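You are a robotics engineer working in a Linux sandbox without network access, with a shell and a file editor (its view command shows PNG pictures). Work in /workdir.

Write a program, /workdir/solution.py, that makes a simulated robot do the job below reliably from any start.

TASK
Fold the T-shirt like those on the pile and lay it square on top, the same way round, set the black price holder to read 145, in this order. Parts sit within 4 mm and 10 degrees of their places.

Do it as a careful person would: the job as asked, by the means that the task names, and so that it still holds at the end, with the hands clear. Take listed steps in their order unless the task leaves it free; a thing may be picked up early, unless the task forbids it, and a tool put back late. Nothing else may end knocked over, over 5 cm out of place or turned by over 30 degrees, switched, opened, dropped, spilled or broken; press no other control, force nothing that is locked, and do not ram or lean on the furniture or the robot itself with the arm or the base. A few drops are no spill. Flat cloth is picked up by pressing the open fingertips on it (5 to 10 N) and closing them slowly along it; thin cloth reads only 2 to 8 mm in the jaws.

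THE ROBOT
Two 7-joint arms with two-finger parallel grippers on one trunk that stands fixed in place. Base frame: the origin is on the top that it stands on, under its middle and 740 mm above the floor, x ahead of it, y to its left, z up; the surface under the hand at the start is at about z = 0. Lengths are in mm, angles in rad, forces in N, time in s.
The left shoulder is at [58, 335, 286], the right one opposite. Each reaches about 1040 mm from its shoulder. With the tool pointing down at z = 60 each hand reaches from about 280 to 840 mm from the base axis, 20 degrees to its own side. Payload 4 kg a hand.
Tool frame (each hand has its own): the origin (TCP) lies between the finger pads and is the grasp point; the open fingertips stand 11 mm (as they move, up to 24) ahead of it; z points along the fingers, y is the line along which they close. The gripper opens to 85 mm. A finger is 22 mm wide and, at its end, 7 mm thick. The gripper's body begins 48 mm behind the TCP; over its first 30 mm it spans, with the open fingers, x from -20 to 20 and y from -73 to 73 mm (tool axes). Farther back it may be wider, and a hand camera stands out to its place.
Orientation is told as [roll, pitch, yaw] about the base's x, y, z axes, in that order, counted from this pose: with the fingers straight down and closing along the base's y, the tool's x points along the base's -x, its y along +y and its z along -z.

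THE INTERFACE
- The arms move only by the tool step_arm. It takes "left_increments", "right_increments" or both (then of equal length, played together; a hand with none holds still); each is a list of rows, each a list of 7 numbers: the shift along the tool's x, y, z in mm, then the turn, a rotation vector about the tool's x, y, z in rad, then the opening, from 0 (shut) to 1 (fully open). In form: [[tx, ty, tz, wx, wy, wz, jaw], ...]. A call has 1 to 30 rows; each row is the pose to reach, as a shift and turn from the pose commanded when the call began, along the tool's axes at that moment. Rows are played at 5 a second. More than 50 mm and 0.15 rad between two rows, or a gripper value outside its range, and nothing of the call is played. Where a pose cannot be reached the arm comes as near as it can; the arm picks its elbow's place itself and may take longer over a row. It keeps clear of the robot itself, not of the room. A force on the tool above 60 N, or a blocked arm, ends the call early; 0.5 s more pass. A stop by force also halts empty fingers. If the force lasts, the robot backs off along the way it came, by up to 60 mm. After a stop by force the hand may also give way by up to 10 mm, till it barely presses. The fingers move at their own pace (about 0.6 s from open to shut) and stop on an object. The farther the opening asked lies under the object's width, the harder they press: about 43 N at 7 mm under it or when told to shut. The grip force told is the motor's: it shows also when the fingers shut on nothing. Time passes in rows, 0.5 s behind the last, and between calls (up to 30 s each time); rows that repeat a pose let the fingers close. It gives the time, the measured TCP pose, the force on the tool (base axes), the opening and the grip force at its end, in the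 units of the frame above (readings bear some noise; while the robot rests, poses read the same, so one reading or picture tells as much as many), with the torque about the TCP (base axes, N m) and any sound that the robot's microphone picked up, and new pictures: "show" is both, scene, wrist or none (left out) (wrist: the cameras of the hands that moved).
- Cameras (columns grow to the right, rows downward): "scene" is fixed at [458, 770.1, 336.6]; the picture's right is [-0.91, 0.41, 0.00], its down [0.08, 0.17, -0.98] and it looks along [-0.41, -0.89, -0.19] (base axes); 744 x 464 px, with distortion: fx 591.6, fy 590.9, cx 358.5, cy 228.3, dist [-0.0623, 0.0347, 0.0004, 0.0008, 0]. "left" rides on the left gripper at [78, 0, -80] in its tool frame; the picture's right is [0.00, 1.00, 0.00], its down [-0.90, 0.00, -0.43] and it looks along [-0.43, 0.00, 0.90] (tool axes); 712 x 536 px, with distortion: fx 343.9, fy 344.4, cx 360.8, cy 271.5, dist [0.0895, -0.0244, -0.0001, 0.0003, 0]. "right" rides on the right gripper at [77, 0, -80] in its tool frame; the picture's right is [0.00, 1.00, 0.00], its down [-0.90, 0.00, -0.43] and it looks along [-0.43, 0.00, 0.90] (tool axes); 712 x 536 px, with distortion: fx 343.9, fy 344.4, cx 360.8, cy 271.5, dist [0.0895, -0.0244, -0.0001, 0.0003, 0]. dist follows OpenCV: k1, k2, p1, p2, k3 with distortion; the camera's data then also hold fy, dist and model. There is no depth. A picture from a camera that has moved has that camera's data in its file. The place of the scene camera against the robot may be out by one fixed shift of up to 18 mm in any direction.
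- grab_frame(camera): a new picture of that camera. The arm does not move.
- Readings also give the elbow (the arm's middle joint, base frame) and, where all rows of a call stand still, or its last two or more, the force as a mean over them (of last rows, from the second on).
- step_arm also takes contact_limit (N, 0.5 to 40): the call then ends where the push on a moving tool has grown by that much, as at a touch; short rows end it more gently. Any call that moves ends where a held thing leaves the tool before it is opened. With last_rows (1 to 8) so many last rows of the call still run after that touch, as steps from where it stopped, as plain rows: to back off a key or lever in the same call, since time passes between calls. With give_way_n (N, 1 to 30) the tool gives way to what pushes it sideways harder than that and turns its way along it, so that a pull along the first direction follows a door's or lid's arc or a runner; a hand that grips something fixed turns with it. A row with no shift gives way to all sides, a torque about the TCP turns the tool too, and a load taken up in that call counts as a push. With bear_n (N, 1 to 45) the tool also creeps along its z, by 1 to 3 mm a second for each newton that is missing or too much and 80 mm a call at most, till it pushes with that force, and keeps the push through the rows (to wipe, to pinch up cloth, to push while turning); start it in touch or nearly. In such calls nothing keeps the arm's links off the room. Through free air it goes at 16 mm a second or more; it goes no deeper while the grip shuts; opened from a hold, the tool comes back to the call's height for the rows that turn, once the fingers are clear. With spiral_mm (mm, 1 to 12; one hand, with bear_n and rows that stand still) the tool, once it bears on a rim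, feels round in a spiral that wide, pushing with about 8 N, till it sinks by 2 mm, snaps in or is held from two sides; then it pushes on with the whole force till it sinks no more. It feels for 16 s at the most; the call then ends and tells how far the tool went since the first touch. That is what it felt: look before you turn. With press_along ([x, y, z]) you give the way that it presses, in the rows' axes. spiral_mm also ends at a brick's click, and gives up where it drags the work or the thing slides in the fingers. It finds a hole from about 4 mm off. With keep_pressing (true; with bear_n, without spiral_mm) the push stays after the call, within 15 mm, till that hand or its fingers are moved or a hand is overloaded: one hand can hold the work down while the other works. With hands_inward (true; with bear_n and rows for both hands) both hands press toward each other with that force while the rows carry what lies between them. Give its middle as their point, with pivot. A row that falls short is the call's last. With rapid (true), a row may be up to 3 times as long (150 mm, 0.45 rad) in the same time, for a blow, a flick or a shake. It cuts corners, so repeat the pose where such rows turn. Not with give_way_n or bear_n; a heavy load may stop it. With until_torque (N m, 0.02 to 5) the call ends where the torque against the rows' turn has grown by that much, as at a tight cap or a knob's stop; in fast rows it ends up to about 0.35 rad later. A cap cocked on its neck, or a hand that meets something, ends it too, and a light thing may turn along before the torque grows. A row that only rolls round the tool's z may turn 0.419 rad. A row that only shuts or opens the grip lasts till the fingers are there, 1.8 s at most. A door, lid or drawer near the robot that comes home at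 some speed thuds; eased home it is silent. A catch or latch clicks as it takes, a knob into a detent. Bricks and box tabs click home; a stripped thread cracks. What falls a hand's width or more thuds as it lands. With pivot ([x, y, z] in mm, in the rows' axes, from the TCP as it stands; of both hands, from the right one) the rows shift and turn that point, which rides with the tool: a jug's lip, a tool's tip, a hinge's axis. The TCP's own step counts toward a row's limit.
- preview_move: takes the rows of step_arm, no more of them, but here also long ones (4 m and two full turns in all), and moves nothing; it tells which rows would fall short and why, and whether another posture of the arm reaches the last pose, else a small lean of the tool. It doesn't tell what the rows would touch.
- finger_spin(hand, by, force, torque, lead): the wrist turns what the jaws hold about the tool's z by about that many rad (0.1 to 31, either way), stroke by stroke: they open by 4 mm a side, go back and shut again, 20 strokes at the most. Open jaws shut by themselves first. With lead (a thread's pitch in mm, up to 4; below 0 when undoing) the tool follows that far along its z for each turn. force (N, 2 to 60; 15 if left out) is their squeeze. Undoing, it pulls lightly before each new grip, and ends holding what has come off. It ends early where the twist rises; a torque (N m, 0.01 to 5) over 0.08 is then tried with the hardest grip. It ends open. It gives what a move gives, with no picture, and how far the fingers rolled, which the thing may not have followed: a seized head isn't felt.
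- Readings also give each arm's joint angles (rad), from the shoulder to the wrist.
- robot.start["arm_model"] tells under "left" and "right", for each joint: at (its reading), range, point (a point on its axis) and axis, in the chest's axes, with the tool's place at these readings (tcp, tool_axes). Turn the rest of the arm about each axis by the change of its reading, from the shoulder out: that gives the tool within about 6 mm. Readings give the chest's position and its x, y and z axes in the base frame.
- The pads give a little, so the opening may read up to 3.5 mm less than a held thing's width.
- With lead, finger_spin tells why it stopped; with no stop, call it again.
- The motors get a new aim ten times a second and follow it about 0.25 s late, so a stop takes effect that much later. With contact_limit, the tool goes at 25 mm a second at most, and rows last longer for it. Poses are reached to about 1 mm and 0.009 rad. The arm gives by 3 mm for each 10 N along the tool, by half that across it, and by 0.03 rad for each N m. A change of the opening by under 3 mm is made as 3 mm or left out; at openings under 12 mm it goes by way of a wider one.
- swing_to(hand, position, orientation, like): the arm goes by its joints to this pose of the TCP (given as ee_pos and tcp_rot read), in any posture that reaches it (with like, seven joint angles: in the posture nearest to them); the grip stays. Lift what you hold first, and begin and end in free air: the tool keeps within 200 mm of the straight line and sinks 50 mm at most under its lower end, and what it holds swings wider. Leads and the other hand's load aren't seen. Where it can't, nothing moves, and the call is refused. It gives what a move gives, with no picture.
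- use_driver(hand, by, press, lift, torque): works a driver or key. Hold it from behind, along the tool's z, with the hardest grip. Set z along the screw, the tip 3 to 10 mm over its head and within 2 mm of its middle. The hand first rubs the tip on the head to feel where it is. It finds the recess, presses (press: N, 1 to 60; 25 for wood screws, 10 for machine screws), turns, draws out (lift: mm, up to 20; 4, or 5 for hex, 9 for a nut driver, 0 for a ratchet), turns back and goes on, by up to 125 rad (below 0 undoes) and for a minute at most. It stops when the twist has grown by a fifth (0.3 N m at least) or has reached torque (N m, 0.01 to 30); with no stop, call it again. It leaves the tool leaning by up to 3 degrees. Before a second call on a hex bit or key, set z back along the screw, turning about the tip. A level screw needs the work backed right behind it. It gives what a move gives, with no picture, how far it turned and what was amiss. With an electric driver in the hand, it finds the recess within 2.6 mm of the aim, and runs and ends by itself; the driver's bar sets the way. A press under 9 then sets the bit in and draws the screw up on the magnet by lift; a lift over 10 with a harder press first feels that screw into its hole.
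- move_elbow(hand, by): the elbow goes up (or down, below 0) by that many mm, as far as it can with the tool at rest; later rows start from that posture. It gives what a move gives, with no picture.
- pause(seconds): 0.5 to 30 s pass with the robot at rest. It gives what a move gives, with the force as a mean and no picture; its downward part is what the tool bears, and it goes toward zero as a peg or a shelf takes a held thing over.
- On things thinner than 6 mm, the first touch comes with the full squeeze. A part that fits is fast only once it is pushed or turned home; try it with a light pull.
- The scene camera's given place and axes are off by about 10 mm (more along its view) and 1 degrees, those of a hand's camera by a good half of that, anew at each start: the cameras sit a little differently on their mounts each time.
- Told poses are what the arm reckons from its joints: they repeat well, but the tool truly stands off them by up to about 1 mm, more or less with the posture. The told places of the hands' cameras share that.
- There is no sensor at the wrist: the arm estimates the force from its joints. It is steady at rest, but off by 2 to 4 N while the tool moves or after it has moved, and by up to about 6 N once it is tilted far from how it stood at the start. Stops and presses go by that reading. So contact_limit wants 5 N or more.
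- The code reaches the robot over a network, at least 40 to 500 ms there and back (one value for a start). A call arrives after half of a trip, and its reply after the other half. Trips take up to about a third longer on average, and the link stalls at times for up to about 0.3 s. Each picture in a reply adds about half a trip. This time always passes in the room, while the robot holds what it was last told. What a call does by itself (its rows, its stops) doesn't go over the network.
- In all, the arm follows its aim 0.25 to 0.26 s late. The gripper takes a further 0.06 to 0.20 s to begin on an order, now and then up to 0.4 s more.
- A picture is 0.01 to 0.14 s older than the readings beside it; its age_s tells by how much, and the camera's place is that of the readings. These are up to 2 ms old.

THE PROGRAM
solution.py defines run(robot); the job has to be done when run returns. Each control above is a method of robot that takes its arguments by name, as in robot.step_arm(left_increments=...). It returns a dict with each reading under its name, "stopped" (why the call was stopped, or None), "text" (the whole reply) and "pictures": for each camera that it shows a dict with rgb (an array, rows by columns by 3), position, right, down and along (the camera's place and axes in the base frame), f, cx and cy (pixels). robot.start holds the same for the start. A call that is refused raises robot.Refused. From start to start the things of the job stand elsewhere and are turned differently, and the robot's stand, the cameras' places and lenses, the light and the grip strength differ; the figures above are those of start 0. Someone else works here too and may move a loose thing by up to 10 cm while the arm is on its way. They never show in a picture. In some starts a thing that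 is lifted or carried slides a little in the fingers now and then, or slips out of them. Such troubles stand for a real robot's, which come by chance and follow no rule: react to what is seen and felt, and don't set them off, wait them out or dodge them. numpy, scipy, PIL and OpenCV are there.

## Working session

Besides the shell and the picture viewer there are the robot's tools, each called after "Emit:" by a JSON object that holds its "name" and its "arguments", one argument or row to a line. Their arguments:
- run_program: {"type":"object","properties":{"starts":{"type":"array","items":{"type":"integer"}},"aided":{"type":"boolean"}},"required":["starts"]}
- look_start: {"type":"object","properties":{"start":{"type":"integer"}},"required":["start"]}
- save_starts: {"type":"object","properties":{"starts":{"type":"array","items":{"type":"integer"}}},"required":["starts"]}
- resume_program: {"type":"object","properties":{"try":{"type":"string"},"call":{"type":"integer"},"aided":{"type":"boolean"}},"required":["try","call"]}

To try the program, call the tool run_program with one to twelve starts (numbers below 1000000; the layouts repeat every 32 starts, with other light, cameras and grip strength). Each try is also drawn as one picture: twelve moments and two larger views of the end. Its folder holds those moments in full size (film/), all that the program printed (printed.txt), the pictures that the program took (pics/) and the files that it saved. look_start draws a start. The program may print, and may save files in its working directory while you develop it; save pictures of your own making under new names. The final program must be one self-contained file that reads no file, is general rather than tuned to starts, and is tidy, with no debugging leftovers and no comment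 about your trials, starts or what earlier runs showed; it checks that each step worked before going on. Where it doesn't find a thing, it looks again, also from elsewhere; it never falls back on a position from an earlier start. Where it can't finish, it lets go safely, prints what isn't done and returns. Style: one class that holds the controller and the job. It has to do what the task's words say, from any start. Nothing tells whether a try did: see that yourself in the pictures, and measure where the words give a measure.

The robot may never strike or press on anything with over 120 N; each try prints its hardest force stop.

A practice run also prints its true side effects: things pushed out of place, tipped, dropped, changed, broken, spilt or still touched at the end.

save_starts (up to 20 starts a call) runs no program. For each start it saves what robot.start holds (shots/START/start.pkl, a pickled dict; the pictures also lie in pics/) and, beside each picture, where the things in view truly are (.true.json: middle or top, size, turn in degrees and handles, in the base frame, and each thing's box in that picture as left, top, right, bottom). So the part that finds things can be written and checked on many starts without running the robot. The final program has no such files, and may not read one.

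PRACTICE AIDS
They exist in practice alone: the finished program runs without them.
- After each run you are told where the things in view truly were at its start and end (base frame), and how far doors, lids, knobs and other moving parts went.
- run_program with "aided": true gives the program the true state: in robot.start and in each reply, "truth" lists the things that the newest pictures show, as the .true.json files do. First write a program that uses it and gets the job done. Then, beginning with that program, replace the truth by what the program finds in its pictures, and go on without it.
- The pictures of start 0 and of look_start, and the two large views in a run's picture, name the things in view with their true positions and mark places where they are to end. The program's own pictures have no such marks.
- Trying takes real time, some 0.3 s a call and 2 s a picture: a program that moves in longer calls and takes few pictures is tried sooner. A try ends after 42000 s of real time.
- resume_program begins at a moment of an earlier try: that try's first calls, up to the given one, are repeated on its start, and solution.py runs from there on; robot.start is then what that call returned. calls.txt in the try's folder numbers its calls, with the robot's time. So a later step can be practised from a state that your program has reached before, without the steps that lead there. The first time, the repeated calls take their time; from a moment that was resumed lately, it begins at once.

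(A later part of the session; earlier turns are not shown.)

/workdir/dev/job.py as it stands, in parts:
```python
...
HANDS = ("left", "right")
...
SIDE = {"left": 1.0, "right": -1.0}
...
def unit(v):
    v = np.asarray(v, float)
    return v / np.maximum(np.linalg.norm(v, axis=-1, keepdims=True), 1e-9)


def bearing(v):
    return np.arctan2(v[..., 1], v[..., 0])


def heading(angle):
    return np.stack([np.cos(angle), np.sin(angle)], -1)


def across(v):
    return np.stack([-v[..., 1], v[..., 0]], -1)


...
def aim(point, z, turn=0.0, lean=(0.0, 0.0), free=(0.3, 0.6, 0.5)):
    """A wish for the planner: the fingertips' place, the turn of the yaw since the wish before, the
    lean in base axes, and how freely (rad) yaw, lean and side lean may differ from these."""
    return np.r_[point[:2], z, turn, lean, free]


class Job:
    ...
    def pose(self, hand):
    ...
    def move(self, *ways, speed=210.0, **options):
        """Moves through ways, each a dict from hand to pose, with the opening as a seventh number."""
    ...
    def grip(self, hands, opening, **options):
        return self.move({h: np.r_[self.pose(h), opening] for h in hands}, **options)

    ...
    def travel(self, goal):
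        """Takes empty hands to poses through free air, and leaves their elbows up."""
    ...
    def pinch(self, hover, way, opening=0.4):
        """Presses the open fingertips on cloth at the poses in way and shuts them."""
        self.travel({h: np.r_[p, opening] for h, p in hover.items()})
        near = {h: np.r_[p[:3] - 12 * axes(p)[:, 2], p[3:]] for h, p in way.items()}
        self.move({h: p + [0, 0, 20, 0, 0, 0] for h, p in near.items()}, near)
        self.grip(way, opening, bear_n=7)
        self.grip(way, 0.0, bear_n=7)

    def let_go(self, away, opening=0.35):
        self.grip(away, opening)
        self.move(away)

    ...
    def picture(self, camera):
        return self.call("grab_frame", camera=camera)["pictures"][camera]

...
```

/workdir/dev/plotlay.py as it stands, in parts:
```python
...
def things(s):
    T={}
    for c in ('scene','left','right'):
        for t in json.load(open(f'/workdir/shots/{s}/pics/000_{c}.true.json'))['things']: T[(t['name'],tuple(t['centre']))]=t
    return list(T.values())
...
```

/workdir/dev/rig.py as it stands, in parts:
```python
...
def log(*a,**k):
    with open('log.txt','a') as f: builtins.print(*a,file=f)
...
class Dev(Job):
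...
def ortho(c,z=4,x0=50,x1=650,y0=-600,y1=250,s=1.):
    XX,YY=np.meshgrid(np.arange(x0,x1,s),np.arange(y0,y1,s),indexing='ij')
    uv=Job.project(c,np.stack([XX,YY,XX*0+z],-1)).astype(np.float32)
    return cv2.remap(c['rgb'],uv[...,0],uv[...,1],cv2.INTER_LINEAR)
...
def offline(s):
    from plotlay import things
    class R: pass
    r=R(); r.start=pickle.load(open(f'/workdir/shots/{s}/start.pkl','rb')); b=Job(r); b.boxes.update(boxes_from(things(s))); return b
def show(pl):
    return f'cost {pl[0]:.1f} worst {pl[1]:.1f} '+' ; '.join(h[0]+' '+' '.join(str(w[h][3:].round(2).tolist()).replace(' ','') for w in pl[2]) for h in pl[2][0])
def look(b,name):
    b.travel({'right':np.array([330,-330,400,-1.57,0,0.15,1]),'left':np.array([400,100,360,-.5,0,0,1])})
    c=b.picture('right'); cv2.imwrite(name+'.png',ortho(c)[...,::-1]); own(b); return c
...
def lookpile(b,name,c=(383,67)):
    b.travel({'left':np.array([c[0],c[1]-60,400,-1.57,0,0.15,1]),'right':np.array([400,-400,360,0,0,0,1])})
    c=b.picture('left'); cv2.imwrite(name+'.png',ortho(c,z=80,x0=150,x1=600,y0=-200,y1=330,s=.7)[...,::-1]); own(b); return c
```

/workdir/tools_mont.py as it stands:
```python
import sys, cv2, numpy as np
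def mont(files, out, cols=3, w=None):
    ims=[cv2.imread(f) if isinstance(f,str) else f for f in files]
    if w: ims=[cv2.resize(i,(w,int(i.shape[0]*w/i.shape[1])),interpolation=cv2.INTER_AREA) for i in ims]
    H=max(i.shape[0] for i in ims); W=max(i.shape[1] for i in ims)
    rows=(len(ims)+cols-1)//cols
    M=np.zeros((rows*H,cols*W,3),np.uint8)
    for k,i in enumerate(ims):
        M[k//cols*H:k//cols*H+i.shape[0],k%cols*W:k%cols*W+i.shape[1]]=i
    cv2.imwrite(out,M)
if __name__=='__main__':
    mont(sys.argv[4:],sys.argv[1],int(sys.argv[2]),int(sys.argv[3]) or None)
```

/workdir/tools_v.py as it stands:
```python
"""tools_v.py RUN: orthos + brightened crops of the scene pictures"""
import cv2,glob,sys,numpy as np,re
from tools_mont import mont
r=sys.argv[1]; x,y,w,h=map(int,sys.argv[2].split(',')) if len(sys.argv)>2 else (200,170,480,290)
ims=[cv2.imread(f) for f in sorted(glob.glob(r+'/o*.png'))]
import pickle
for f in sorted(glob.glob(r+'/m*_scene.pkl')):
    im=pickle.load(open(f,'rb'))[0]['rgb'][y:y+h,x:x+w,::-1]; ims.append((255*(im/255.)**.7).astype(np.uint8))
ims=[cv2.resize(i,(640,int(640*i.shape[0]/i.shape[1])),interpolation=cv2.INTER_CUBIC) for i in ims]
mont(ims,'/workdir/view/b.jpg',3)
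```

View /workdir/view/b.jpg

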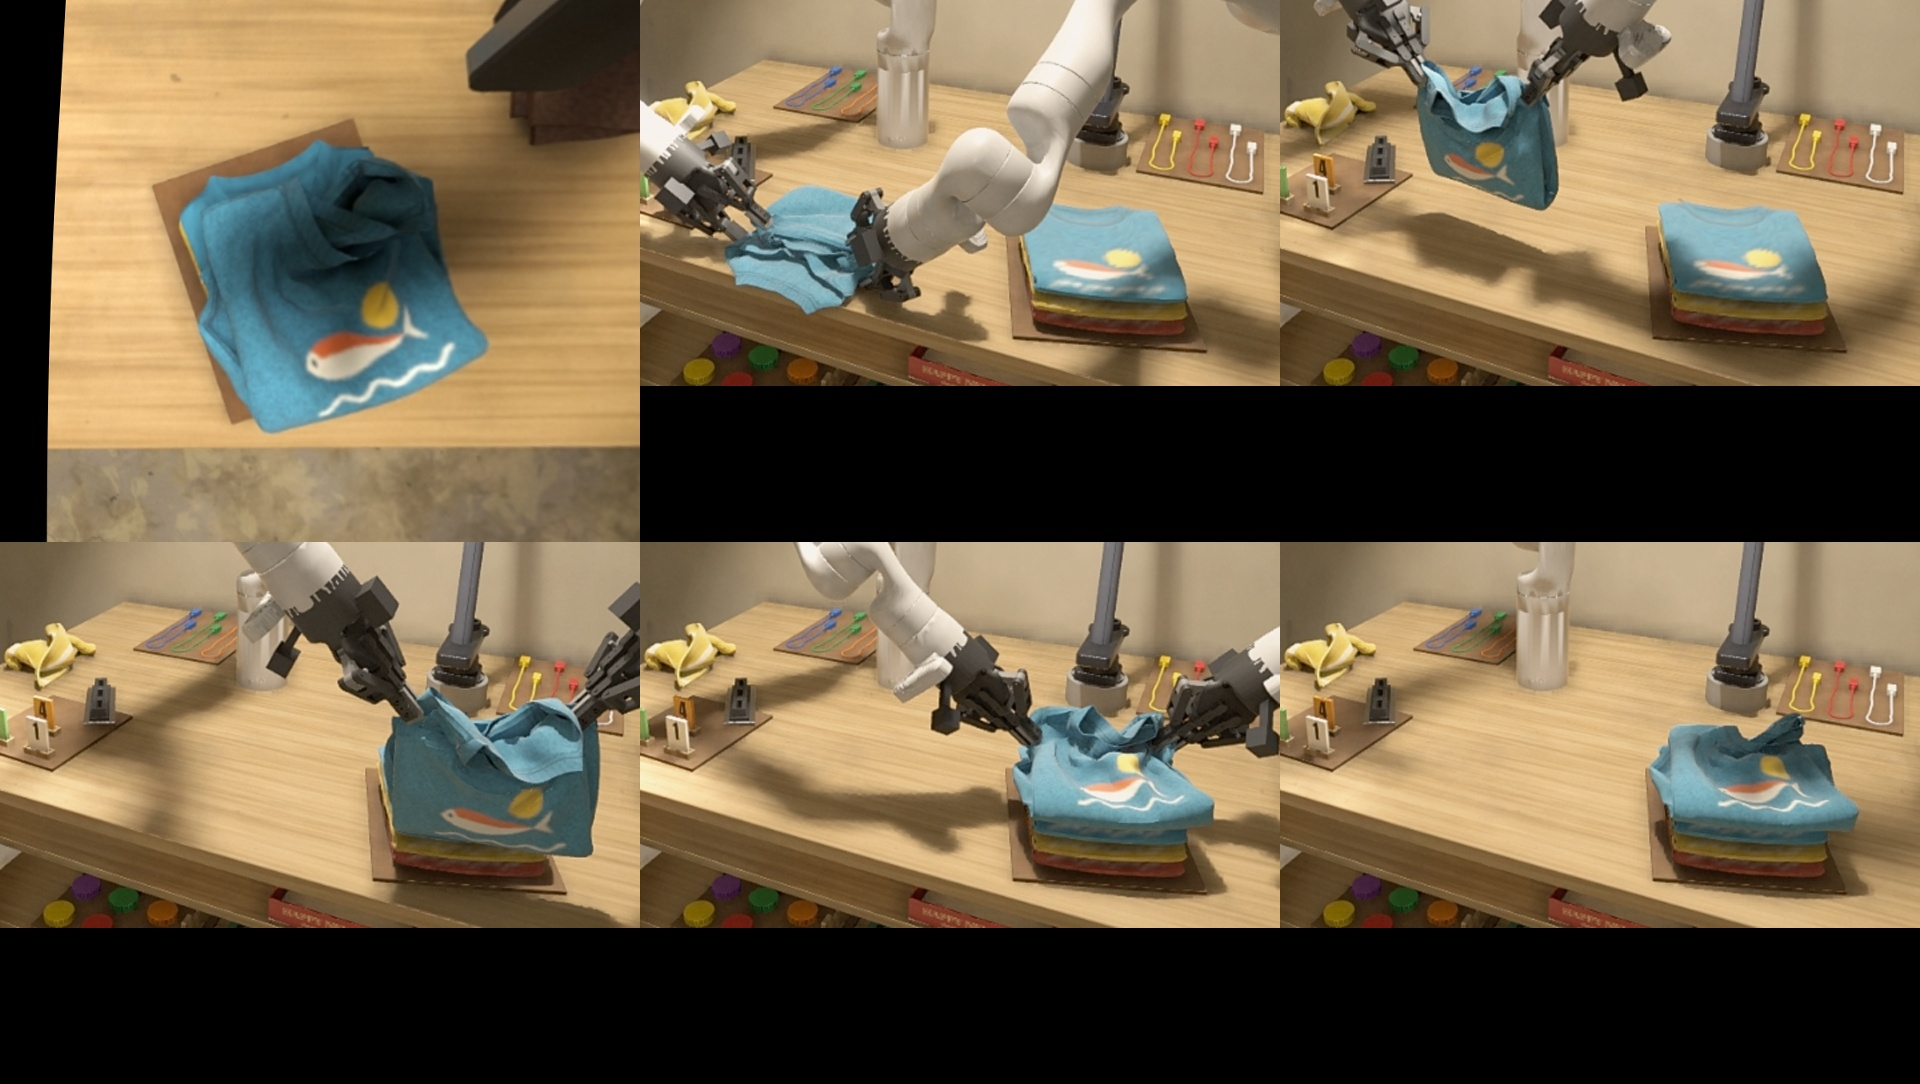

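View /workdir/runs/023_start9/o1.png

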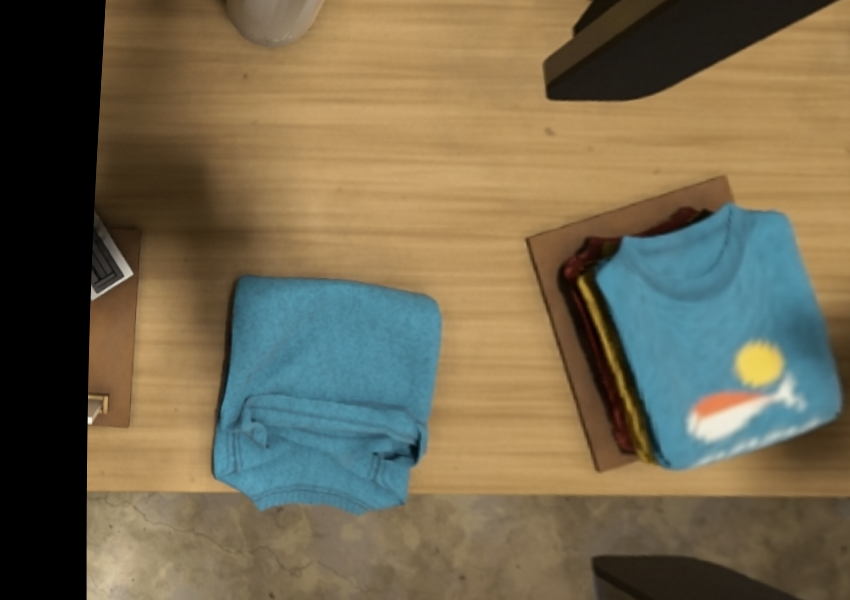

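```bash
cd /workdir && cat > dev/exp.py <<'EOF'
from rig import *
def plan(b,tilt=.7):
    u=unit([.994,-.125]); v=across(u)
    corner={'right':np.array([333,-364.]),'left':np.array([346,-166.])}
    e=heading(np.radians(18)); n=across(e); c0=np.array([383,67.])-e*114.5
    W={}; Y={}
    for h in HANDS:
        s=SIDE[h]; ang={'left':.78,'right':1.1}[h]; d=heading(bearing(u)-s*ang); g=corner[h]+u*22-s*v*22
        Q=lambda a:c0+e*a+n*s*80
        L=-s*n; fin=unit(-e-s*n); stiff=(.02,.03,.03); f=(.1,.3,.3)
        W[h]=[aim(g-d*62,80,lean=d*tilt,free=(.2,.1,.1)),aim(g-d*62,20,lean=d*tilt,free=stiff),aim(g,20,lean=d*tilt,free=stiff),
              aim(g+u*25+s*v*3,100,turn=s*ang*.5,lean=d*tilt*.8,free=f),aim(g+u*70+s*v*3,235,turn=s*ang*.5,lean=-s*v*.5,free=f),aim((g+Q(-110))/2,265,turn=.2,lean=L*.5,free=f),aim(Q(-105),245,turn=.23,lean=L*.5,free=f),
              aim(Q(-60),160,lean=L*.5,free=f),aim(Q(10),108,turn=s*.4,lean=fin*.5,free=f),aim(Q(110),100,turn=s*.38,lean=fin*.7,free=f),aim(Q(207),94,lean=fin*.7,free=(.1,.2,.2)),aim(Q(207)-fin*60,100,lean=fin*.7,free=(.02,.1,.1))]
        Y[h]=bearing(d)-s*np.pi/2
    return b.plan(W,Y)
def run(robot):
    b=Dev(robot); b.boxes.update(offline(9).boxes)
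    pl=plan(b); log(show(pl)); w=pl[2]
    b.travel({h:np.r_[p,.55] for h,p in w[0].items()})
    b.move({h:p+[0,0,10,0,0,0] for h,p in w[1].items()})
    z={}
    for h in HANDS:
        b.move({h:w[1][h]-[0,0,8,0,0,0]},contact_limit=5); z[h]=b.pose(h)[2]+.5
    b.move({h:np.r_[p[:2],z[h],p[3:]] for h,p in w[2].items()},speed=60)
    b.grip(HANDS,0.); 
    b.move(*w[3:5]); b.picture('scene'); b.move(*w[5:9],speed=150); b.picture('scene'); b.move(w[9],speed=120); b.picture('scene'); b.move(w[10],speed=120); b.picture('scene'); b.let_go(w[-1],.4)
    b.move({h:b.pose(h)+[0,0,100,0,0,0] for h in HANDS})
    lookpile(b,'o2'); b.picture('scene')
if __name__=='__main__': print(show(plan(offline(9))))
EOF
cd dev && python3 exp.py
```

```text
cost 2.4 worst 0.2 l [-2.46,0.01,0.7] [-2.46,0.01,0.7] [-2.46,0.01,0.7] [-2.07,0.13,0.59] [-1.68,0.47,0.04] [-1.47,0.48,0.1] [-1.24,0.37,0.03] [-1.24,0.32,-0.07] [-0.84,0.18,-0.45] [-0.46,0.0,-0.68] [-0.46,-0.01,-0.7] [-0.46,-0.01,-0.7] ; r [-0.6,-0.0,0.7] [-0.6,-0.0,0.7] [-0.6,-0.0,0.7] [-1.14,-0.28,0.46] [-1.69,-0.48,0.03] [-1.49,-0.49,-0.1] [-1.26,-0.5,-0.01] [-1.26,-0.48,-0.04] [-1.66,-0.2,-0.45] [-2.04,-0.02,-0.68] [-2.04,-0.0,-0.7] [-2.04,-0.03,-0.68]
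```

Emit:
{"name": "resume_program", "arguments": {
  "try": "023_start9",
  "call": 77,
  "aided": true
}}

```text
start 9: the program ran to its end; ended at 215 s after 22 calls; force stops 0; side effects: none; picture: runs/025_start9/film.png
truly, at the start (base frame, mm): blue t-shirt middle [300.0, -197.0, 32.0], its own corners (two of the hem, then the upper outer ends) [[304.0, -276.0, 1.0], [295.0, -204.0, 1.0], [398.0, -148.0, 1.0], [223.0, -252.0, 1.0]], the middle of its top edge [322.0, -113.0, 5.0], 20% lying open; price holder middle [283.0, -529.0, 17.0], turned -147.0 degrees; number tile middle [463.0, -514.0, 35.0], turned 87.0 degrees; number tile middle [401.0, -551.0, 35.0], turned 87.0 degrees; number tile middle [459.0, -594.0, 35.0], turned 87.0 degrees; folded t-shirt middle [383.0, 67.0, 58.0], turned 108.0 degrees; folded t-shirt middle [387.0, 67.0, 37.0], turned 109.0 degrees; number board middle [386.0, -550.0, 8.0], turned 87.0 degrees; folded t-shirt middle [377.0, 68.0, 16.0], turned 107.0 degrees; shirt board middle [382.0, 68.0, 3.0], turned 108.0 degrees
truly, at the end (base frame, mm): blue t-shirt middle [384.0, 70.0, 73.0], its own corners (two of the hem, then the upper outer ends) [[364.0, -64.0, 27.0], [281.0, 161.0, 42.0], [307.0, 70.0, 79.0], [330.0, 20.0, 75.0]], the middle of its top edge [276.0, 39.0, 46.0], 35% lying open; price holder middle [283.0, -529.0, 17.0], turned -147.0 degrees; number tile middle [463.0, -514.0, 35.0], turned 87.0 degrees; number tile middle [401.0, -551.0, 35.0], turned 87.0 degrees; number tile middle [459.0, -594.0, 35.0], turned 87.0 degrees; folded t-shirt middle [422.0, 81.0, 58.0], turned 108.0 degrees; folded t-shirt middle [387.0, 67.0, 37.0], turned 109.0 degrees; number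 board middle [386.0, -550.0, 8.0], turned 87.0 degrees; folded t-shirt middle [377.0, 68.0, 16.0], turned 107.0 degrees; shirt board middle [382.0, 68.0, 3.0], turned 108.0 degrees
```

```bash
cd /workdir && cat > last.sh <<'EOF'
#!/bin/bash
r=$(ls -d runs/* | tail -1); python3 tools_v.py $r $1; echo $r; cut -c1-${W:-200} $r/log.txt | tail -${N:-30}
EOF
chmod +x last.sh; ./last.sh
```

```text
runs/025_start9
cost 2.4 worst 0.2 l [-2.46,0.01,0.7] [-2.46,0.01,0.7] [-2.46,0.01,0.7] [-2.07,0.13,0.59] [-1.68,0.47,0.04] [-1.47,0.48,0.1] [-1.24,0.37,0.03] [-1.24,0.32,-0.07] [-0.84,0.18,-0.45] [-0.46,0.0,-0.68] [
[1] step t=175.9 T=11 l[329,-142,80][-2.46,0.01,0.7]F[2,0,0]g46.5 r[321,-397,80][-0.6,-0.0,0.7]F[0,2,0]g46.5  
[2] swin t=178.2 T=12 r[323,-397,80][-0.59,-0.0,0.7]F[0,1,0]g46.5  
[3] step t=179.3 T=13 l[326,-142,30][-2.46,0.02,0.7]F[2,0,-1]g46.5 r[323,-396,30][-0.6,0.0,0.71]F[0,0,0]g46.5  
[4] step t=180.8 T=14 l[328,-142,17][-2.46,0.01,0.7]F[0,1,0]g46.5 stopped in row 1 (left hand): the force on the tool changed by as much as was asked; the commanded pose now lies on the row's line, as
[5] step t=182.3 T=15 r[323,-396,17][-0.6,0.0,0.7]F[1,0,3]g46.5 stopped in row 1 (right hand): the force on the tool changed by as much as was asked; the commanded pose now lies on the row's line, as 
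[6] step t=184.1 T=23 l[364,-191,17][-2.46,0.01,0.7]F[2,-1,-1]g46.5 r[357,-345,17][-0.59,-0.0,0.7]F[0,0,1]g46.5  
[7] step t=185.5 T=38 l[365,-191,18][-2.46,0.01,0.7]F[2,-2,-1]g3.7 r[356,-345,17][-0.59,-0.0,0.7]F[0,1,2]g5.9  
[8] step t=189.6 T=89 l[436,-196,234][-1.68,0.47,0.04]F[0,-2,0]g3.1 r[427,-357,236][-1.69,-0.48,0.03]F[1,2,-2]g5.6  
[9] grab t=None T=90  scene
[10] step t=197.2 T=177 l[258,110,108][-0.83,0.18,-0.45]F[-1,-2,1]g3.1 r[309,-41,109][-1.65,-0.2,-0.44]F[0,0,2]g5.6  
[11] grab t=None T=179  scene
[12] step t=199.3 T=209 l[354,141,100][-0.46,0.01,-0.68]F[-1,-2,2]g3.1 r[403,-11,99][-2.04,-0.02,-0.69]F[0,-2,0]g5.6  
[13] grab t=None T=211  scene
[14] step t=201.0 T=234 l[446,173,93][-0.46,-0.01,-0.7]F[-1,-2,1]g3.1 r[495,19,93][-2.04,0.0,-0.7]F[0,-1,1]g5.6  
[15] grab t=None T=236  scene
[16] step t=202.3 T=249 l[446,173,93][-0.46,-0.01,-0.7]F[-1,-2,1]g34.4 r[495,19,94][-2.04,0.0,-0.7]F[1,0,1]g34.4  
[17] step t=203.2 T=257 l[473,225,101][-0.46,-0.01,-0.7]F[0,-2,2]g34.4 r[549,-8,99][-2.04,-0.02,-0.69]F[-1,-1,3]g34.4  
[18] step t=205.7 T=266 l[473,225,200][-0.46,-0.01,-0.7]F[0,-3,0]g34.4 r[549,-8,200][-2.04,-0.03,-0.68]F[1,1,0]g34.4  
[19] step t=212.3 T=270 l[384,8,402][-1.57,0.01,0.15]F[0,0,-2]g84.9 r[390,-389,330][-1.02,0.0,-0.0]F[1,1,1]g85.2  
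[20] step t=214.7 T=272 l[383,7,400][-1.57,-0.0,0.15]F[-1,0,-2]g84.9 r[400,-400,360][0.0,0.0,0.0]F[-1,2,1]g85.2  
[21] grab t=None T=272  left
own [[364, -64, 27], [281, 161, 42], [307, 70, 79], [330, 20, 75]] neck [276.0, 39.0, 46.0] open 0.35 top 102.0 corners [[344, -71, 54], [513, 5, 85], [443, 189, 95], [254, 163, 55]]
[22] grab t=None T=273  scene
```

View /workdir/view/b.jpg

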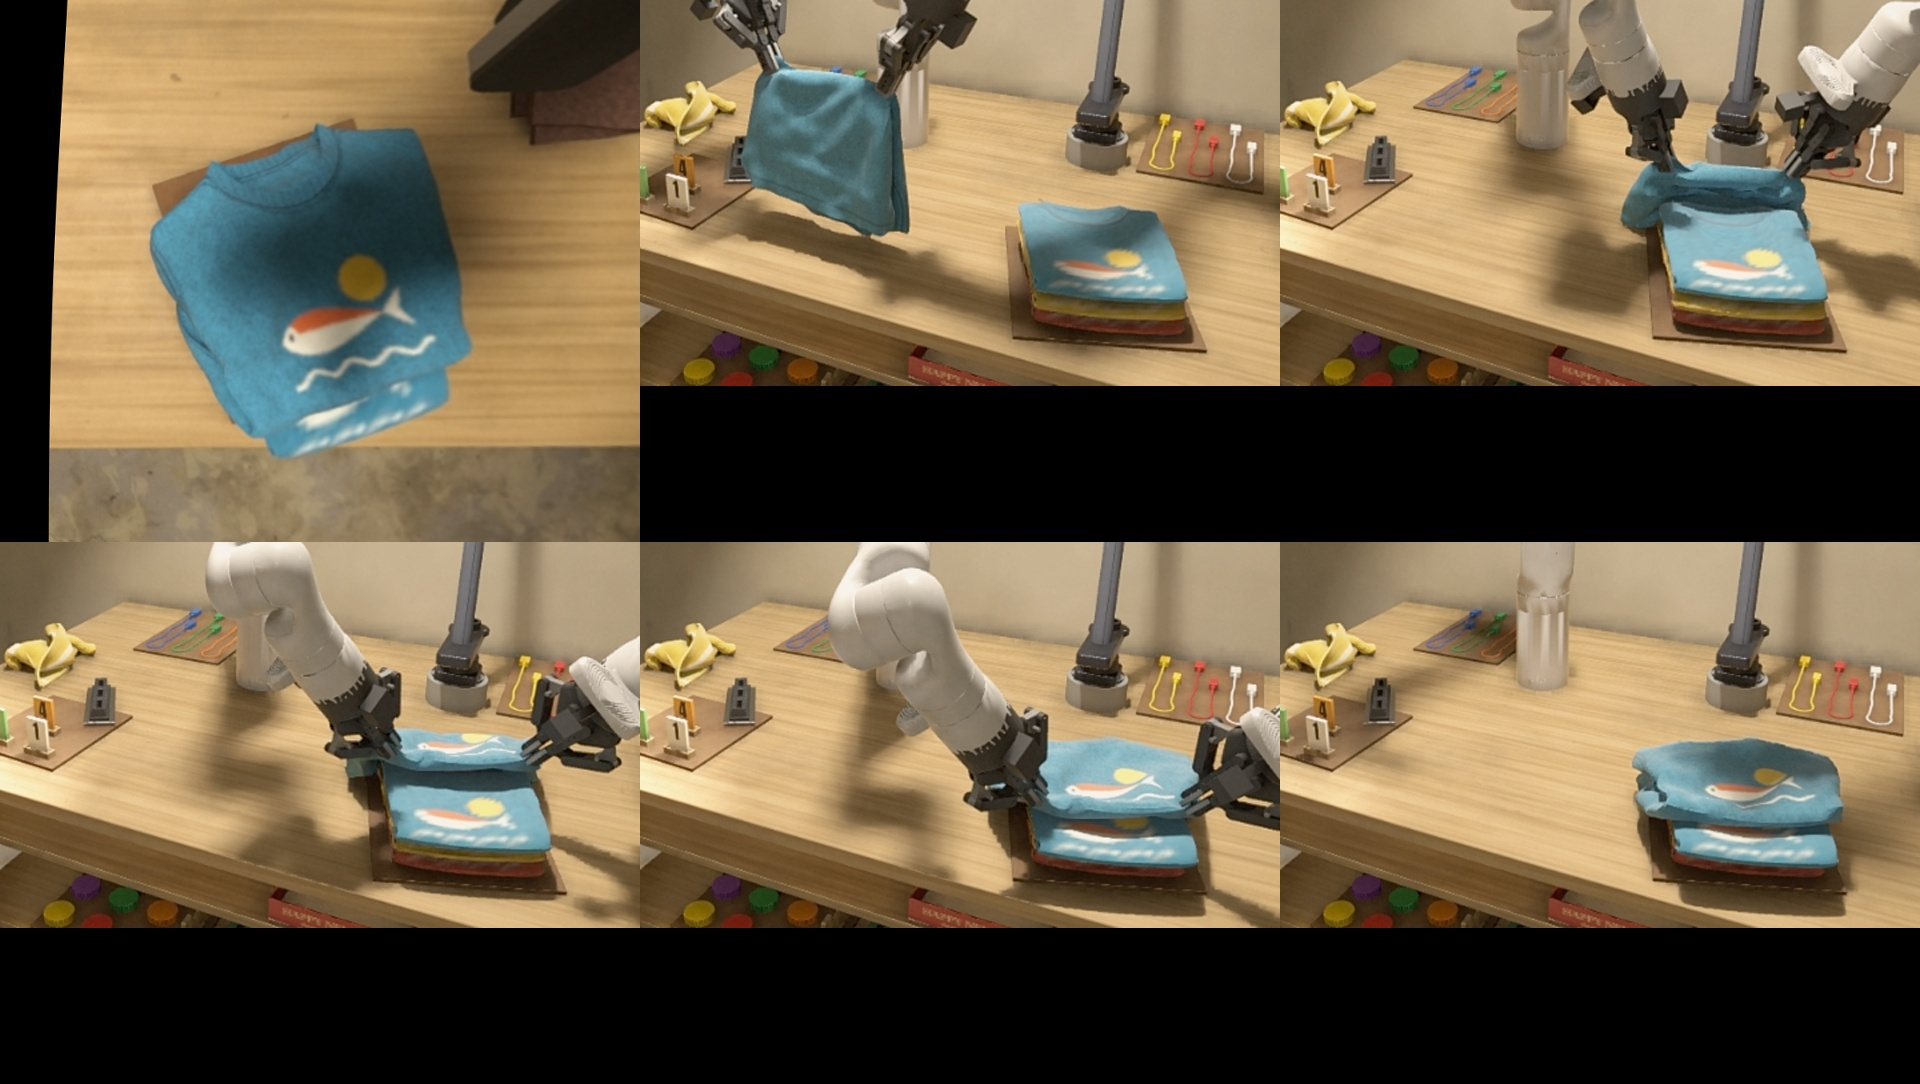

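```bash
cd /workdir
cd dev && cat > t4.py <<'EOF'
from rig import *
from plotlay import things
for s in range(32):
    T=things(s); P=[t for t in T if t['name']=='folded t-shirt']; p=max(P,key=lambda t:t['centre'][2]); c=np.array(p['centre'][:2])
    b=offline(s); e=heading(np.radians(p['yaw']-90)); 
    if e[0]<0: e=-e
    if c[1]<0: e=-e
    n=across(e); out=f"{s:2d} c{c.astype(int).tolist()} e{np.degrees(bearing(e)):4.0f} "
    for h,sg in (('left',1),('right',-1)):
        g=c+e*(-114+55)+n*sg*75
        res=[]
        for ang in (0,.6,1.2,1.57,2.0):  # pointing direction: 0 = along e (end-on), 1.57 = inward
            d=e*np.cos(ang)-n*sg*np.sin(ang); best=-9
            for t in np.arange(-.6,1.4,.1):
                w=np.r_[g-d*333*np.sin(t),88+333*np.cos(t)]-b.shoulder[h]
                if 262<np.linalg.norm(w)<712 and np.linalg.norm(w[:2])>150: best=t
                elif best>-9: break
            res.append(round(best,1))
        out+=f" {h[0]} {g.round().astype(int).tolist()} {res}"
    print(out.replace('np.float64','').replace('(','').replace(')',''))
EOF
python3 t4.py
```

```text
Traceback (most recent call last):
  File "/workdir/dev/t4.py", line 4, in <module>
    T=things(s); P=[t for t in T if t['name']=='folded t-shirt']; p=max(P,key=lambda t:t['centre'][2]); c=np.array(p['centre'][:2])
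                                                                    ~~~^^^^^^^^^^^^^^^^^^^^^^^^^^^^^^^
ValueError: max() iterable argument is empty
```

```bash
cd /workdir/dev && cat plotlay.py | head -12 && sed -i "s/p=max(P,key=lambda t:t\['centre'\]\[2\]); c=/\n    if not P: print(s,'none'); continue\n    p=max(P,key=lambda t:t['centre'][2]); c=/" t4.py && python3 t4.py
```

```text
import json,cv2,numpy as np,sys
sys.path.insert(0,'/workdir'); from tools_mont import mont
def things(s):
    T={}
    for c in ('scene','left','right'):
        for t in json.load(open(f'/workdir/shots/{s}/pics/000_{c}.true.json'))['things']: T[(t['name'],tuple(t['centre']))]=t
    return list(T.values())
if __name__=='__main__':
  ims=[]
  for s in range(32):
    k=.36; im=np.full((int(620*k),int(950*k),3),255,np.uint8); P=lambda p:(int((p[1]+680)*k),int((p[0]+20)*k))
    for c,r in(((60,-330),46),((60,330),46),((0,0),55)): cv2.circle(im,P(c),int(r*k),(90,90,90),-1)
0 none
 1 c[328, 86] e -34  l [321, 181] [0.2, 0.2, 1.3, 1.3, 1.3] r [237, 57] [1.3, 1.3, 0.7, 0.5, 0.5]
 2 c[289, 84] e  22  l [206, 131] [1.3, -0.0, -0.0, -0.0, -0.0] r [262, -8] [0.6, 0.4, 0.5, 1.3, 1.3]
3 none
 4 c[297, 65] e -13  l [256, 151] [0.1, 0.1, 0.1, 0.3, 1.3] r [223, 5] [1.3, 0.7, 0.4, 0.4, 0.6]
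 5 c[375, 84] e -26  l [355, 177] [0.3, 0.3, 1.3, 1.3, 1.3] r [289, 42] [1.3, 1.3, 0.6, 0.6, 0.8]
 6 c[334, 128] e -27  l [315, 222] [0.1, 0.2, 1.3, 1.3, 1.3] r [247, 88] [1.3, 1.3, 0.7, 0.6, 0.7]
 7 c[355, 95] e  11  l [283, 157] [0.2, 0.1, 0.1, 0.2, 1.3] r [311, 10] [1.3, 0.5, 0.6, 1.3, 1.3]
 8 c[358, 62] e -14  l [319, 149] [0.2, 0.2, 0.4, 1.3, 1.3] r [283, 4] [1.3, 0.7, 0.4, 0.5, 1.3]
 9 c[383, 67] e  18  l [304, 120] [1.3, 0.3, 0.2, 0.3, 1.3] r [350, -23] [0.7, 0.5, 1.3, 1.3, 1.3]
10 c[301, 140] e -11  l [257, 225] [-0.1, -0.1, -0.1, -0.1, -0.4] r [229, 78] [1.3, 1.3, 0.6, 0.6, 1.3]
11 c[378, 68] e   9  l [308, 133] [0.4, 0.2, 0.2, 0.3, 1.3] r [331, -15] [1.3, 0.5, 0.6, 1.3, 1.3]
12 c[313, 69] e -17  l [279, 158] [0.1, 0.1, 0.2, 1.3, 1.3] r [235, 15] [1.3, 1.3, 0.4, 0.4, 0.6]
13 c[328, 106] e  -2  l [272, 183] [0.1, -0.0, 0.1, 0.2, 1.3] r [266, 33] [1.3, 0.6, 0.5, 0.6, 1.3]
14 c[365, 71] e  17  l [287, 125] [1.3, 0.2, 0.2, 0.2, 0.6] r [331, -18] [0.7, 0.5, 0.8, 1.3, 1.3]
15 c[348, 78] e  15  l [272, 135] [0.4, 0.2, 0.1, 0.2, 0.4] r [310, -10] [0.7, 0.5, 0.6, 1.3, 1.3]
16 c[363, 115] e  11  l [291, 177] [0.2, 0.1, 0.1, 0.2, 1.3] r [319, 30] [1.3, 0.6, 0.7, 1.3, 1.3]
17 c[329, 118] e  22  l [246, 165] [0.1, -0.0, -0.0, -0.0, 0.1] r [302, 26] [0.8, 0.5, 0.9, 1.3, 1.3]
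18 c[323, 132] e -12  l [281, 218] [-0.0, -0.0, 0.1, 1.3, 1.3] r [250, 71] [1.3, 1.3, 0.6, 0.6, 1.3]
19 c[394, 60] e   8  l [325, 126] [0.5, 0.3, 0.3, 0.5, 1.3] r [346, -22] [1.3, 0.5, 0.7, 1.3, 1.3]
20 c[337, 92] e -27  l [318, 186] [0.2, 0.2, 1.3, 1.3, 1.3] r [250, 52] [1.3, 1.3, 0.6, 0.5, 0.6]
21 none
22 c[359, 130] e  26  l [273, 172] [0.3, 0.1, 0.1, 0.1, 0.2] r [339, 37] [0.8, 0.6, 1.3, 1.3, 1.3]
23 c[355, 92] e  -6  l [304, 173] [0.2, 0.1, 0.2, 1.3, 1.3] r [288, 24] [1.3, 0.6, 0.5, 0.6, 1.3]
24 c[313, 90] e  -5  l [261, 170] [0.1, -0.0, 0.1, 0.1, 1.3] r [248, 20] [1.3, 0.6, 0.4, 0.5, 1.3]
25 c[290, 98] e -16  l [254, 186] [-0.0, -0.0, -0.0, 0.1, 1.3] r [213, 42] [1.3, 1.3, 0.5, 0.4, 0.6]
26 c[374, 99] e  17  l [296, 153] [0.4, 0.2, 0.2, 0.2, 1.3] r [340, 10] [0.9, 0.6, 1.3, 1.3, 1.3]
27 c[356, 95] e  10  l [285, 159] [0.2, 0.1, 0.1, 0.2, 1.3] r [311, 11] [1.3, 0.5, 0.6, 1.3, 1.3]
28 c[350, 106] e  12  l [277, 167] [0.2, 0.1, 0.1, 0.1, 1.3] r [308, 20] [1.3, 0.5, 0.6, 1.3, 1.3]
29 c[386, 81] e -16  l [350, 169] [0.3, 0.3, 1.3, 1.3, 1.3] r [309, 25] [1.3, 1.3, 0.5, 0.6, 1.3]
30 c[316, 106] e   5  l [251, 176] [-0.0, -0.0, -0.0, -0.0, 0.2] r [264, 26] [1.3, 0.5, 0.5, 0.7, 1.3]
31 c[355, 133] e -15  l [317, 221] [0.1, 0.1, 0.5, 1.3, 1.3] r [279, 76] [1.3, 1.3, 0.6, 0.7, 1.3]
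```

```bash
cd /workdir && ls runs/020_start9 | tr '\n' ' '; grep own runs/020_start9/log.txt | tail -1; cat > tools_grid.py <<'EOF'
"""tools_grid.py ortho.png out : draws the base-frame grid on a default ortho (x0=50,y0=-600)"""
import cv2,sys,numpy as np
im=cv2.imread(sys.argv[1]); k=1.5; im=cv2.resize(im,None,fx=k,fy=k,interpolation=cv2.INTER_CUBIC)
for x in range(100,650,50):
    for y in range(-550,250,50):
        cv2.circle(im,(int((y+600)*k),int((x-50)*k)),2,(0,0,255),-1)
    cv2.putText(im,str(x),(2,int((x-50)*k)+4),0,.45,(255,255,255),1)
for y in range(-550,250,50): cv2.putText(im,str(y),(int((y+600)*k)-18,14),0,.45,(255,255,255),1)
cv2.imwrite(sys.argv[2],im[:,:int(650*k)])
EOF
python3 tools_grid.py $(ls runs/020_start9/o*.png | tail -1) view/g.jpg
```

```text
calls.txt film film.png log.txt m007_scene.pkl m011_right.pkl m018_scene.pkl m023_right.pkl o1.png o2.png pics printed.txt solution.py own [[154, -301, 27], [167, -191, 17], [466, -304, 16], [501, -257, 15]] neck [572.0, -282.0, -1.0] open 0.56 top 34.0 corners [[543, -384, 11], [571, -194, 5], [154, -146, 11], [142, -342, 3]]
```

View /workdir/view/g.jpg

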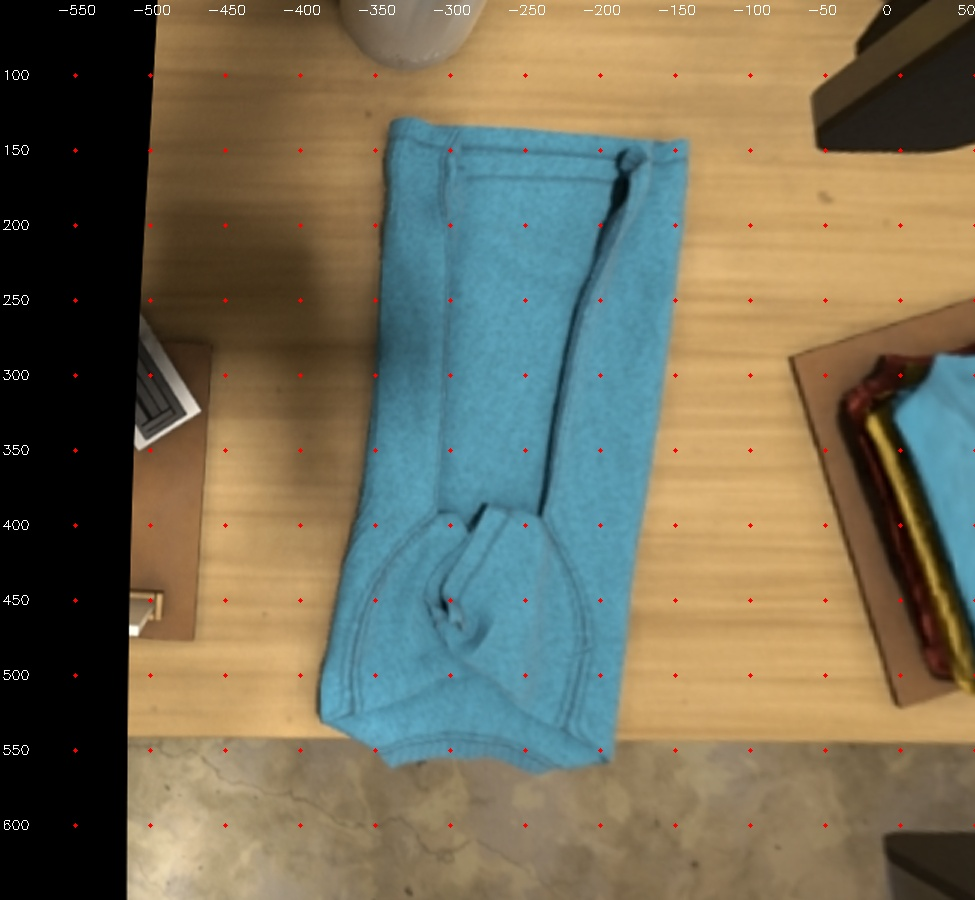

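```bash
cd /workdir && cat > dev/exp.py <<'EOF'
from rig import *
def plan(b):
    u=unit([.994,-.125]); v=across(u)
    P={'right':np.array([532,-373.]),'left':np.array([553,-203.])}
    mid=(P['left']+P['right'])/2
    W={}; Y={}
    for h in HANDS:
        s=SIDE[h]; p=P[h]; Q=lambda a:mid+u*(a-mid[0])+v*s*88
        W[h]=[aim(p,75),aim(p,0,free=(.05,.6,.05)),aim(Q(575),90,lean=-u*.2),aim(Q(612),180,lean=-u*.1),aim(Q(520),188),aim(Q(420),155,lean=u*.1),aim(Q(355),85,lean=u*.25),aim(Q(325),30,lean=u*.3),aim(Q(300),110,lean=u*.3)]
        Y[h]=bearing(u)+s*{'left':1.2,'right':.9}[h]+np.pi/2
    return b.plan(W,Y)
def run(robot):
    b=Dev(robot); b.boxes.update(offline(9).boxes)
    pl=plan(b); log(show(pl)); w=pl[2]
    b.pinch(w[0],w[1],.4)
    b.move(*w[2:4],speed=150); b.picture('scene'); b.move(*w[4:6],speed=150); b.picture('scene'); b.move(*w[6:8],speed=150); b.picture('scene'); b.let_go(w[-1],.35)
    look(b,'o1'); b.picture('scene')
if __name__=='__main__': print(show(plan(offline(9))))
EOF
cd dev && python3 exp.py
```

```text
cost 1.7 worst 0.0 l [-3.54,-0.08,0.0] [-3.54,-0.05,-0.0] [-3.49,-0.14,0.06] [-3.49,-0.29,0.09] [-3.5,-0.1,0.04] [-3.51,-0.11,-0.01] [-3.51,-0.23,-0.06] [-3.51,-0.3,-0.06] [-3.51,-0.29,-0.07] ; r [0.53,-0.0,0.0] [0.53,-0.02,0.0] [0.52,-0.13,0.1] [0.51,-0.08,0.06] [0.5,0.0,0.0] [0.49,0.08,-0.06] [0.48,0.13,-0.1] [0.47,-0.07,-0.16] [0.47,0.03,-0.03]
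```

Emit:
{"name": "resume_program", "arguments": {
  "try": "020_start9",
  "call": 67,
  "aided": true
}}

```text
start 9: the program ran to its end; ended at 179 s after 16 calls; force stops 0; side effects: none; picture: runs/026_start9/film.png
truly, at the start (base frame, mm): blue t-shirt middle [300.0, -197.0, 32.0], its own corners (two of the hem, then the upper outer ends) [[304.0, -276.0, 1.0], [295.0, -204.0, 1.0], [398.0, -148.0, 1.0], [223.0, -252.0, 1.0]], the middle of its top edge [322.0, -113.0, 5.0], 20% lying open; price holder middle [283.0, -529.0, 17.0], turned -147.0 degrees; number tile middle [463.0, -514.0, 35.0], turned 87.0 degrees; number tile middle [401.0, -551.0, 35.0], turned 87.0 degrees; number tile middle [459.0, -594.0, 35.0], turned 87.0 degrees; folded t-shirt middle [383.0, 67.0, 58.0], turned 108.0 degrees; folded t-shirt middle [387.0, 67.0, 37.0], turned 109.0 degrees; number board middle [386.0, -550.0, 8.0], turned 87.0 degrees; folded t-shirt middle [377.0, 68.0, 16.0], turned 107.0 degrees; shirt board middle [382.0, 68.0, 3.0], turned 108.0 degrees
truly, at the end (base frame, mm): blue t-shirt middle [378.0, -270.0, 15.0], its own corners (two of the hem, then the upper outer ends) [[302.0, -327.0, 6.0], [334.0, -226.0, 5.0], [337.0, -268.0, 14.0], [325.0, -246.0, 19.0]], the middle of its top edge [356.0, -257.0, 35.0], 27% lying open; price holder middle [283.0, -529.0, 17.0], turned -147.0 degrees; number tile middle [463.0, -514.0, 35.0], turned 87.0 degrees; number tile middle [401.0, -551.0, 35.0], turned 87.0 degrees; number tile middle [459.0, -594.0, 35.0], turned 87.0 degrees; folded t-shirt middle [383.0, 67.0, 58.0], turned 108.0 degrees; folded t-shirt middle [387.0, 67.0, 37.0], turned 109.0 degrees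; folded t-shirt middle [377.0, 68.0, 16.0], turned 107.0 degrees; shirt board middle [382.0, 68.0, 3.0], turned 108.0 degrees
```

```bash
cd /workdir && ./last.sh 150,130,480,290
```

```text
runs/026_start9
cost 1.7 worst 0.0 l [-3.54,-0.08,0.0] [-3.54,-0.05,-0.0] [-3.49,-0.14,0.06] [-3.49,-0.29,0.09] [-3.5,-0.1,0.04] [-3.51,-0.11,-0.01] [-3.51,-0.23,-0.06] [-3.51,-0.3,-0.06] [-3.51,-0.29,-0.07] ; r [0.5
[1] step t=156.4 T=11 l[552,-204,75][-3.55,-0.08,0.01]F[0,-1,0]g33.2 r[532,-372,74][0.54,-0.0,0.01]F[1,2,1]g33.2  
[2] swin t=158.8 T=12 r[532,-373,74][0.54,-0.0,0.0]F[-1,1,0]g33.2  
[3] step t=160.1 T=16 l[552,-203,12][-3.54,-0.05,-0.0]F[-2,1,0]g33.2 r[532,-373,13][0.54,-0.02,-0.0]F[-1,0,3]g33.2  
[4] step t=160.9 T=21 l[552,-203,10][-3.54,-0.05,-0.0]F[-2,0,0]g33.2 r[532,-373,11][0.54,-0.02,-0.0]F[-1,1,3]g33.2  
[5] step t=163.5 T=46 l[554,-204,5][-3.54,-0.05,-0.0]F[-4,1,6]g3.1 r[532,-373,6][0.54,-0.02,-0.0]F[-1,0,7]g2.5  
[6] step t=165.7 T=66 l[621,-208,172][-3.49,-0.29,0.09]F[-1,-3,-3]g2.8 r[600,-384,179][0.51,-0.08,0.06]F[-1,-1,0]g2.5  
[7] grab t=None T=68  scene
[8] step t=168.2 T=87 l[433,-185,157][-3.51,-0.11,-0.01]F[0,-1,-2]g3.1 r[410,-360,155][0.49,0.08,-0.05]F[0,3,2]g2.5  
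[9] grab t=None T=89  scene
[10] step t=170.3 T=108 l[338,-173,30][-3.52,-0.3,-0.06]F[1,0,0]g3.1 r[316,-349,30][0.48,-0.07,-0.16]F[-1,1,2]g2.5  
[11] grab t=None T=110  scene
[12] step t=171.6 T=121 l[338,-173,30][-3.52,-0.3,-0.06]F[0,0,0]g30.1 r[316,-349,30][0.48,-0.07,-0.16]F[-1,1,2]g29.4  
[13] step t=172.9 T=129 l[313,-171,110][-3.5,-0.29,-0.07]F[-1,1,-1]g30.1 r[291,-345,110][0.47,0.04,-0.03]F[0,0,0]g29.4  
[14] step t=178.9 T=135 l[401,100,360][-0.5,0.0,-0.0]F[-1,-1,-2]g83.1 r[330,-330,400][-1.57,0.0,0.15]F[1,0,-1]g83.7  
[15] grab t=None T=136  right
own [[302, -327, 6], [334, -226, 5], [337, -268, 14], [325, -246, 19]] neck [356.0, -257.0, 35.0] open 0.27 top 56.0 corners [[464, -378, 16], [487, -191, 17], [309, -164, 24], [292, -369, 12]]
[16] grab t=None T=137  scene
```

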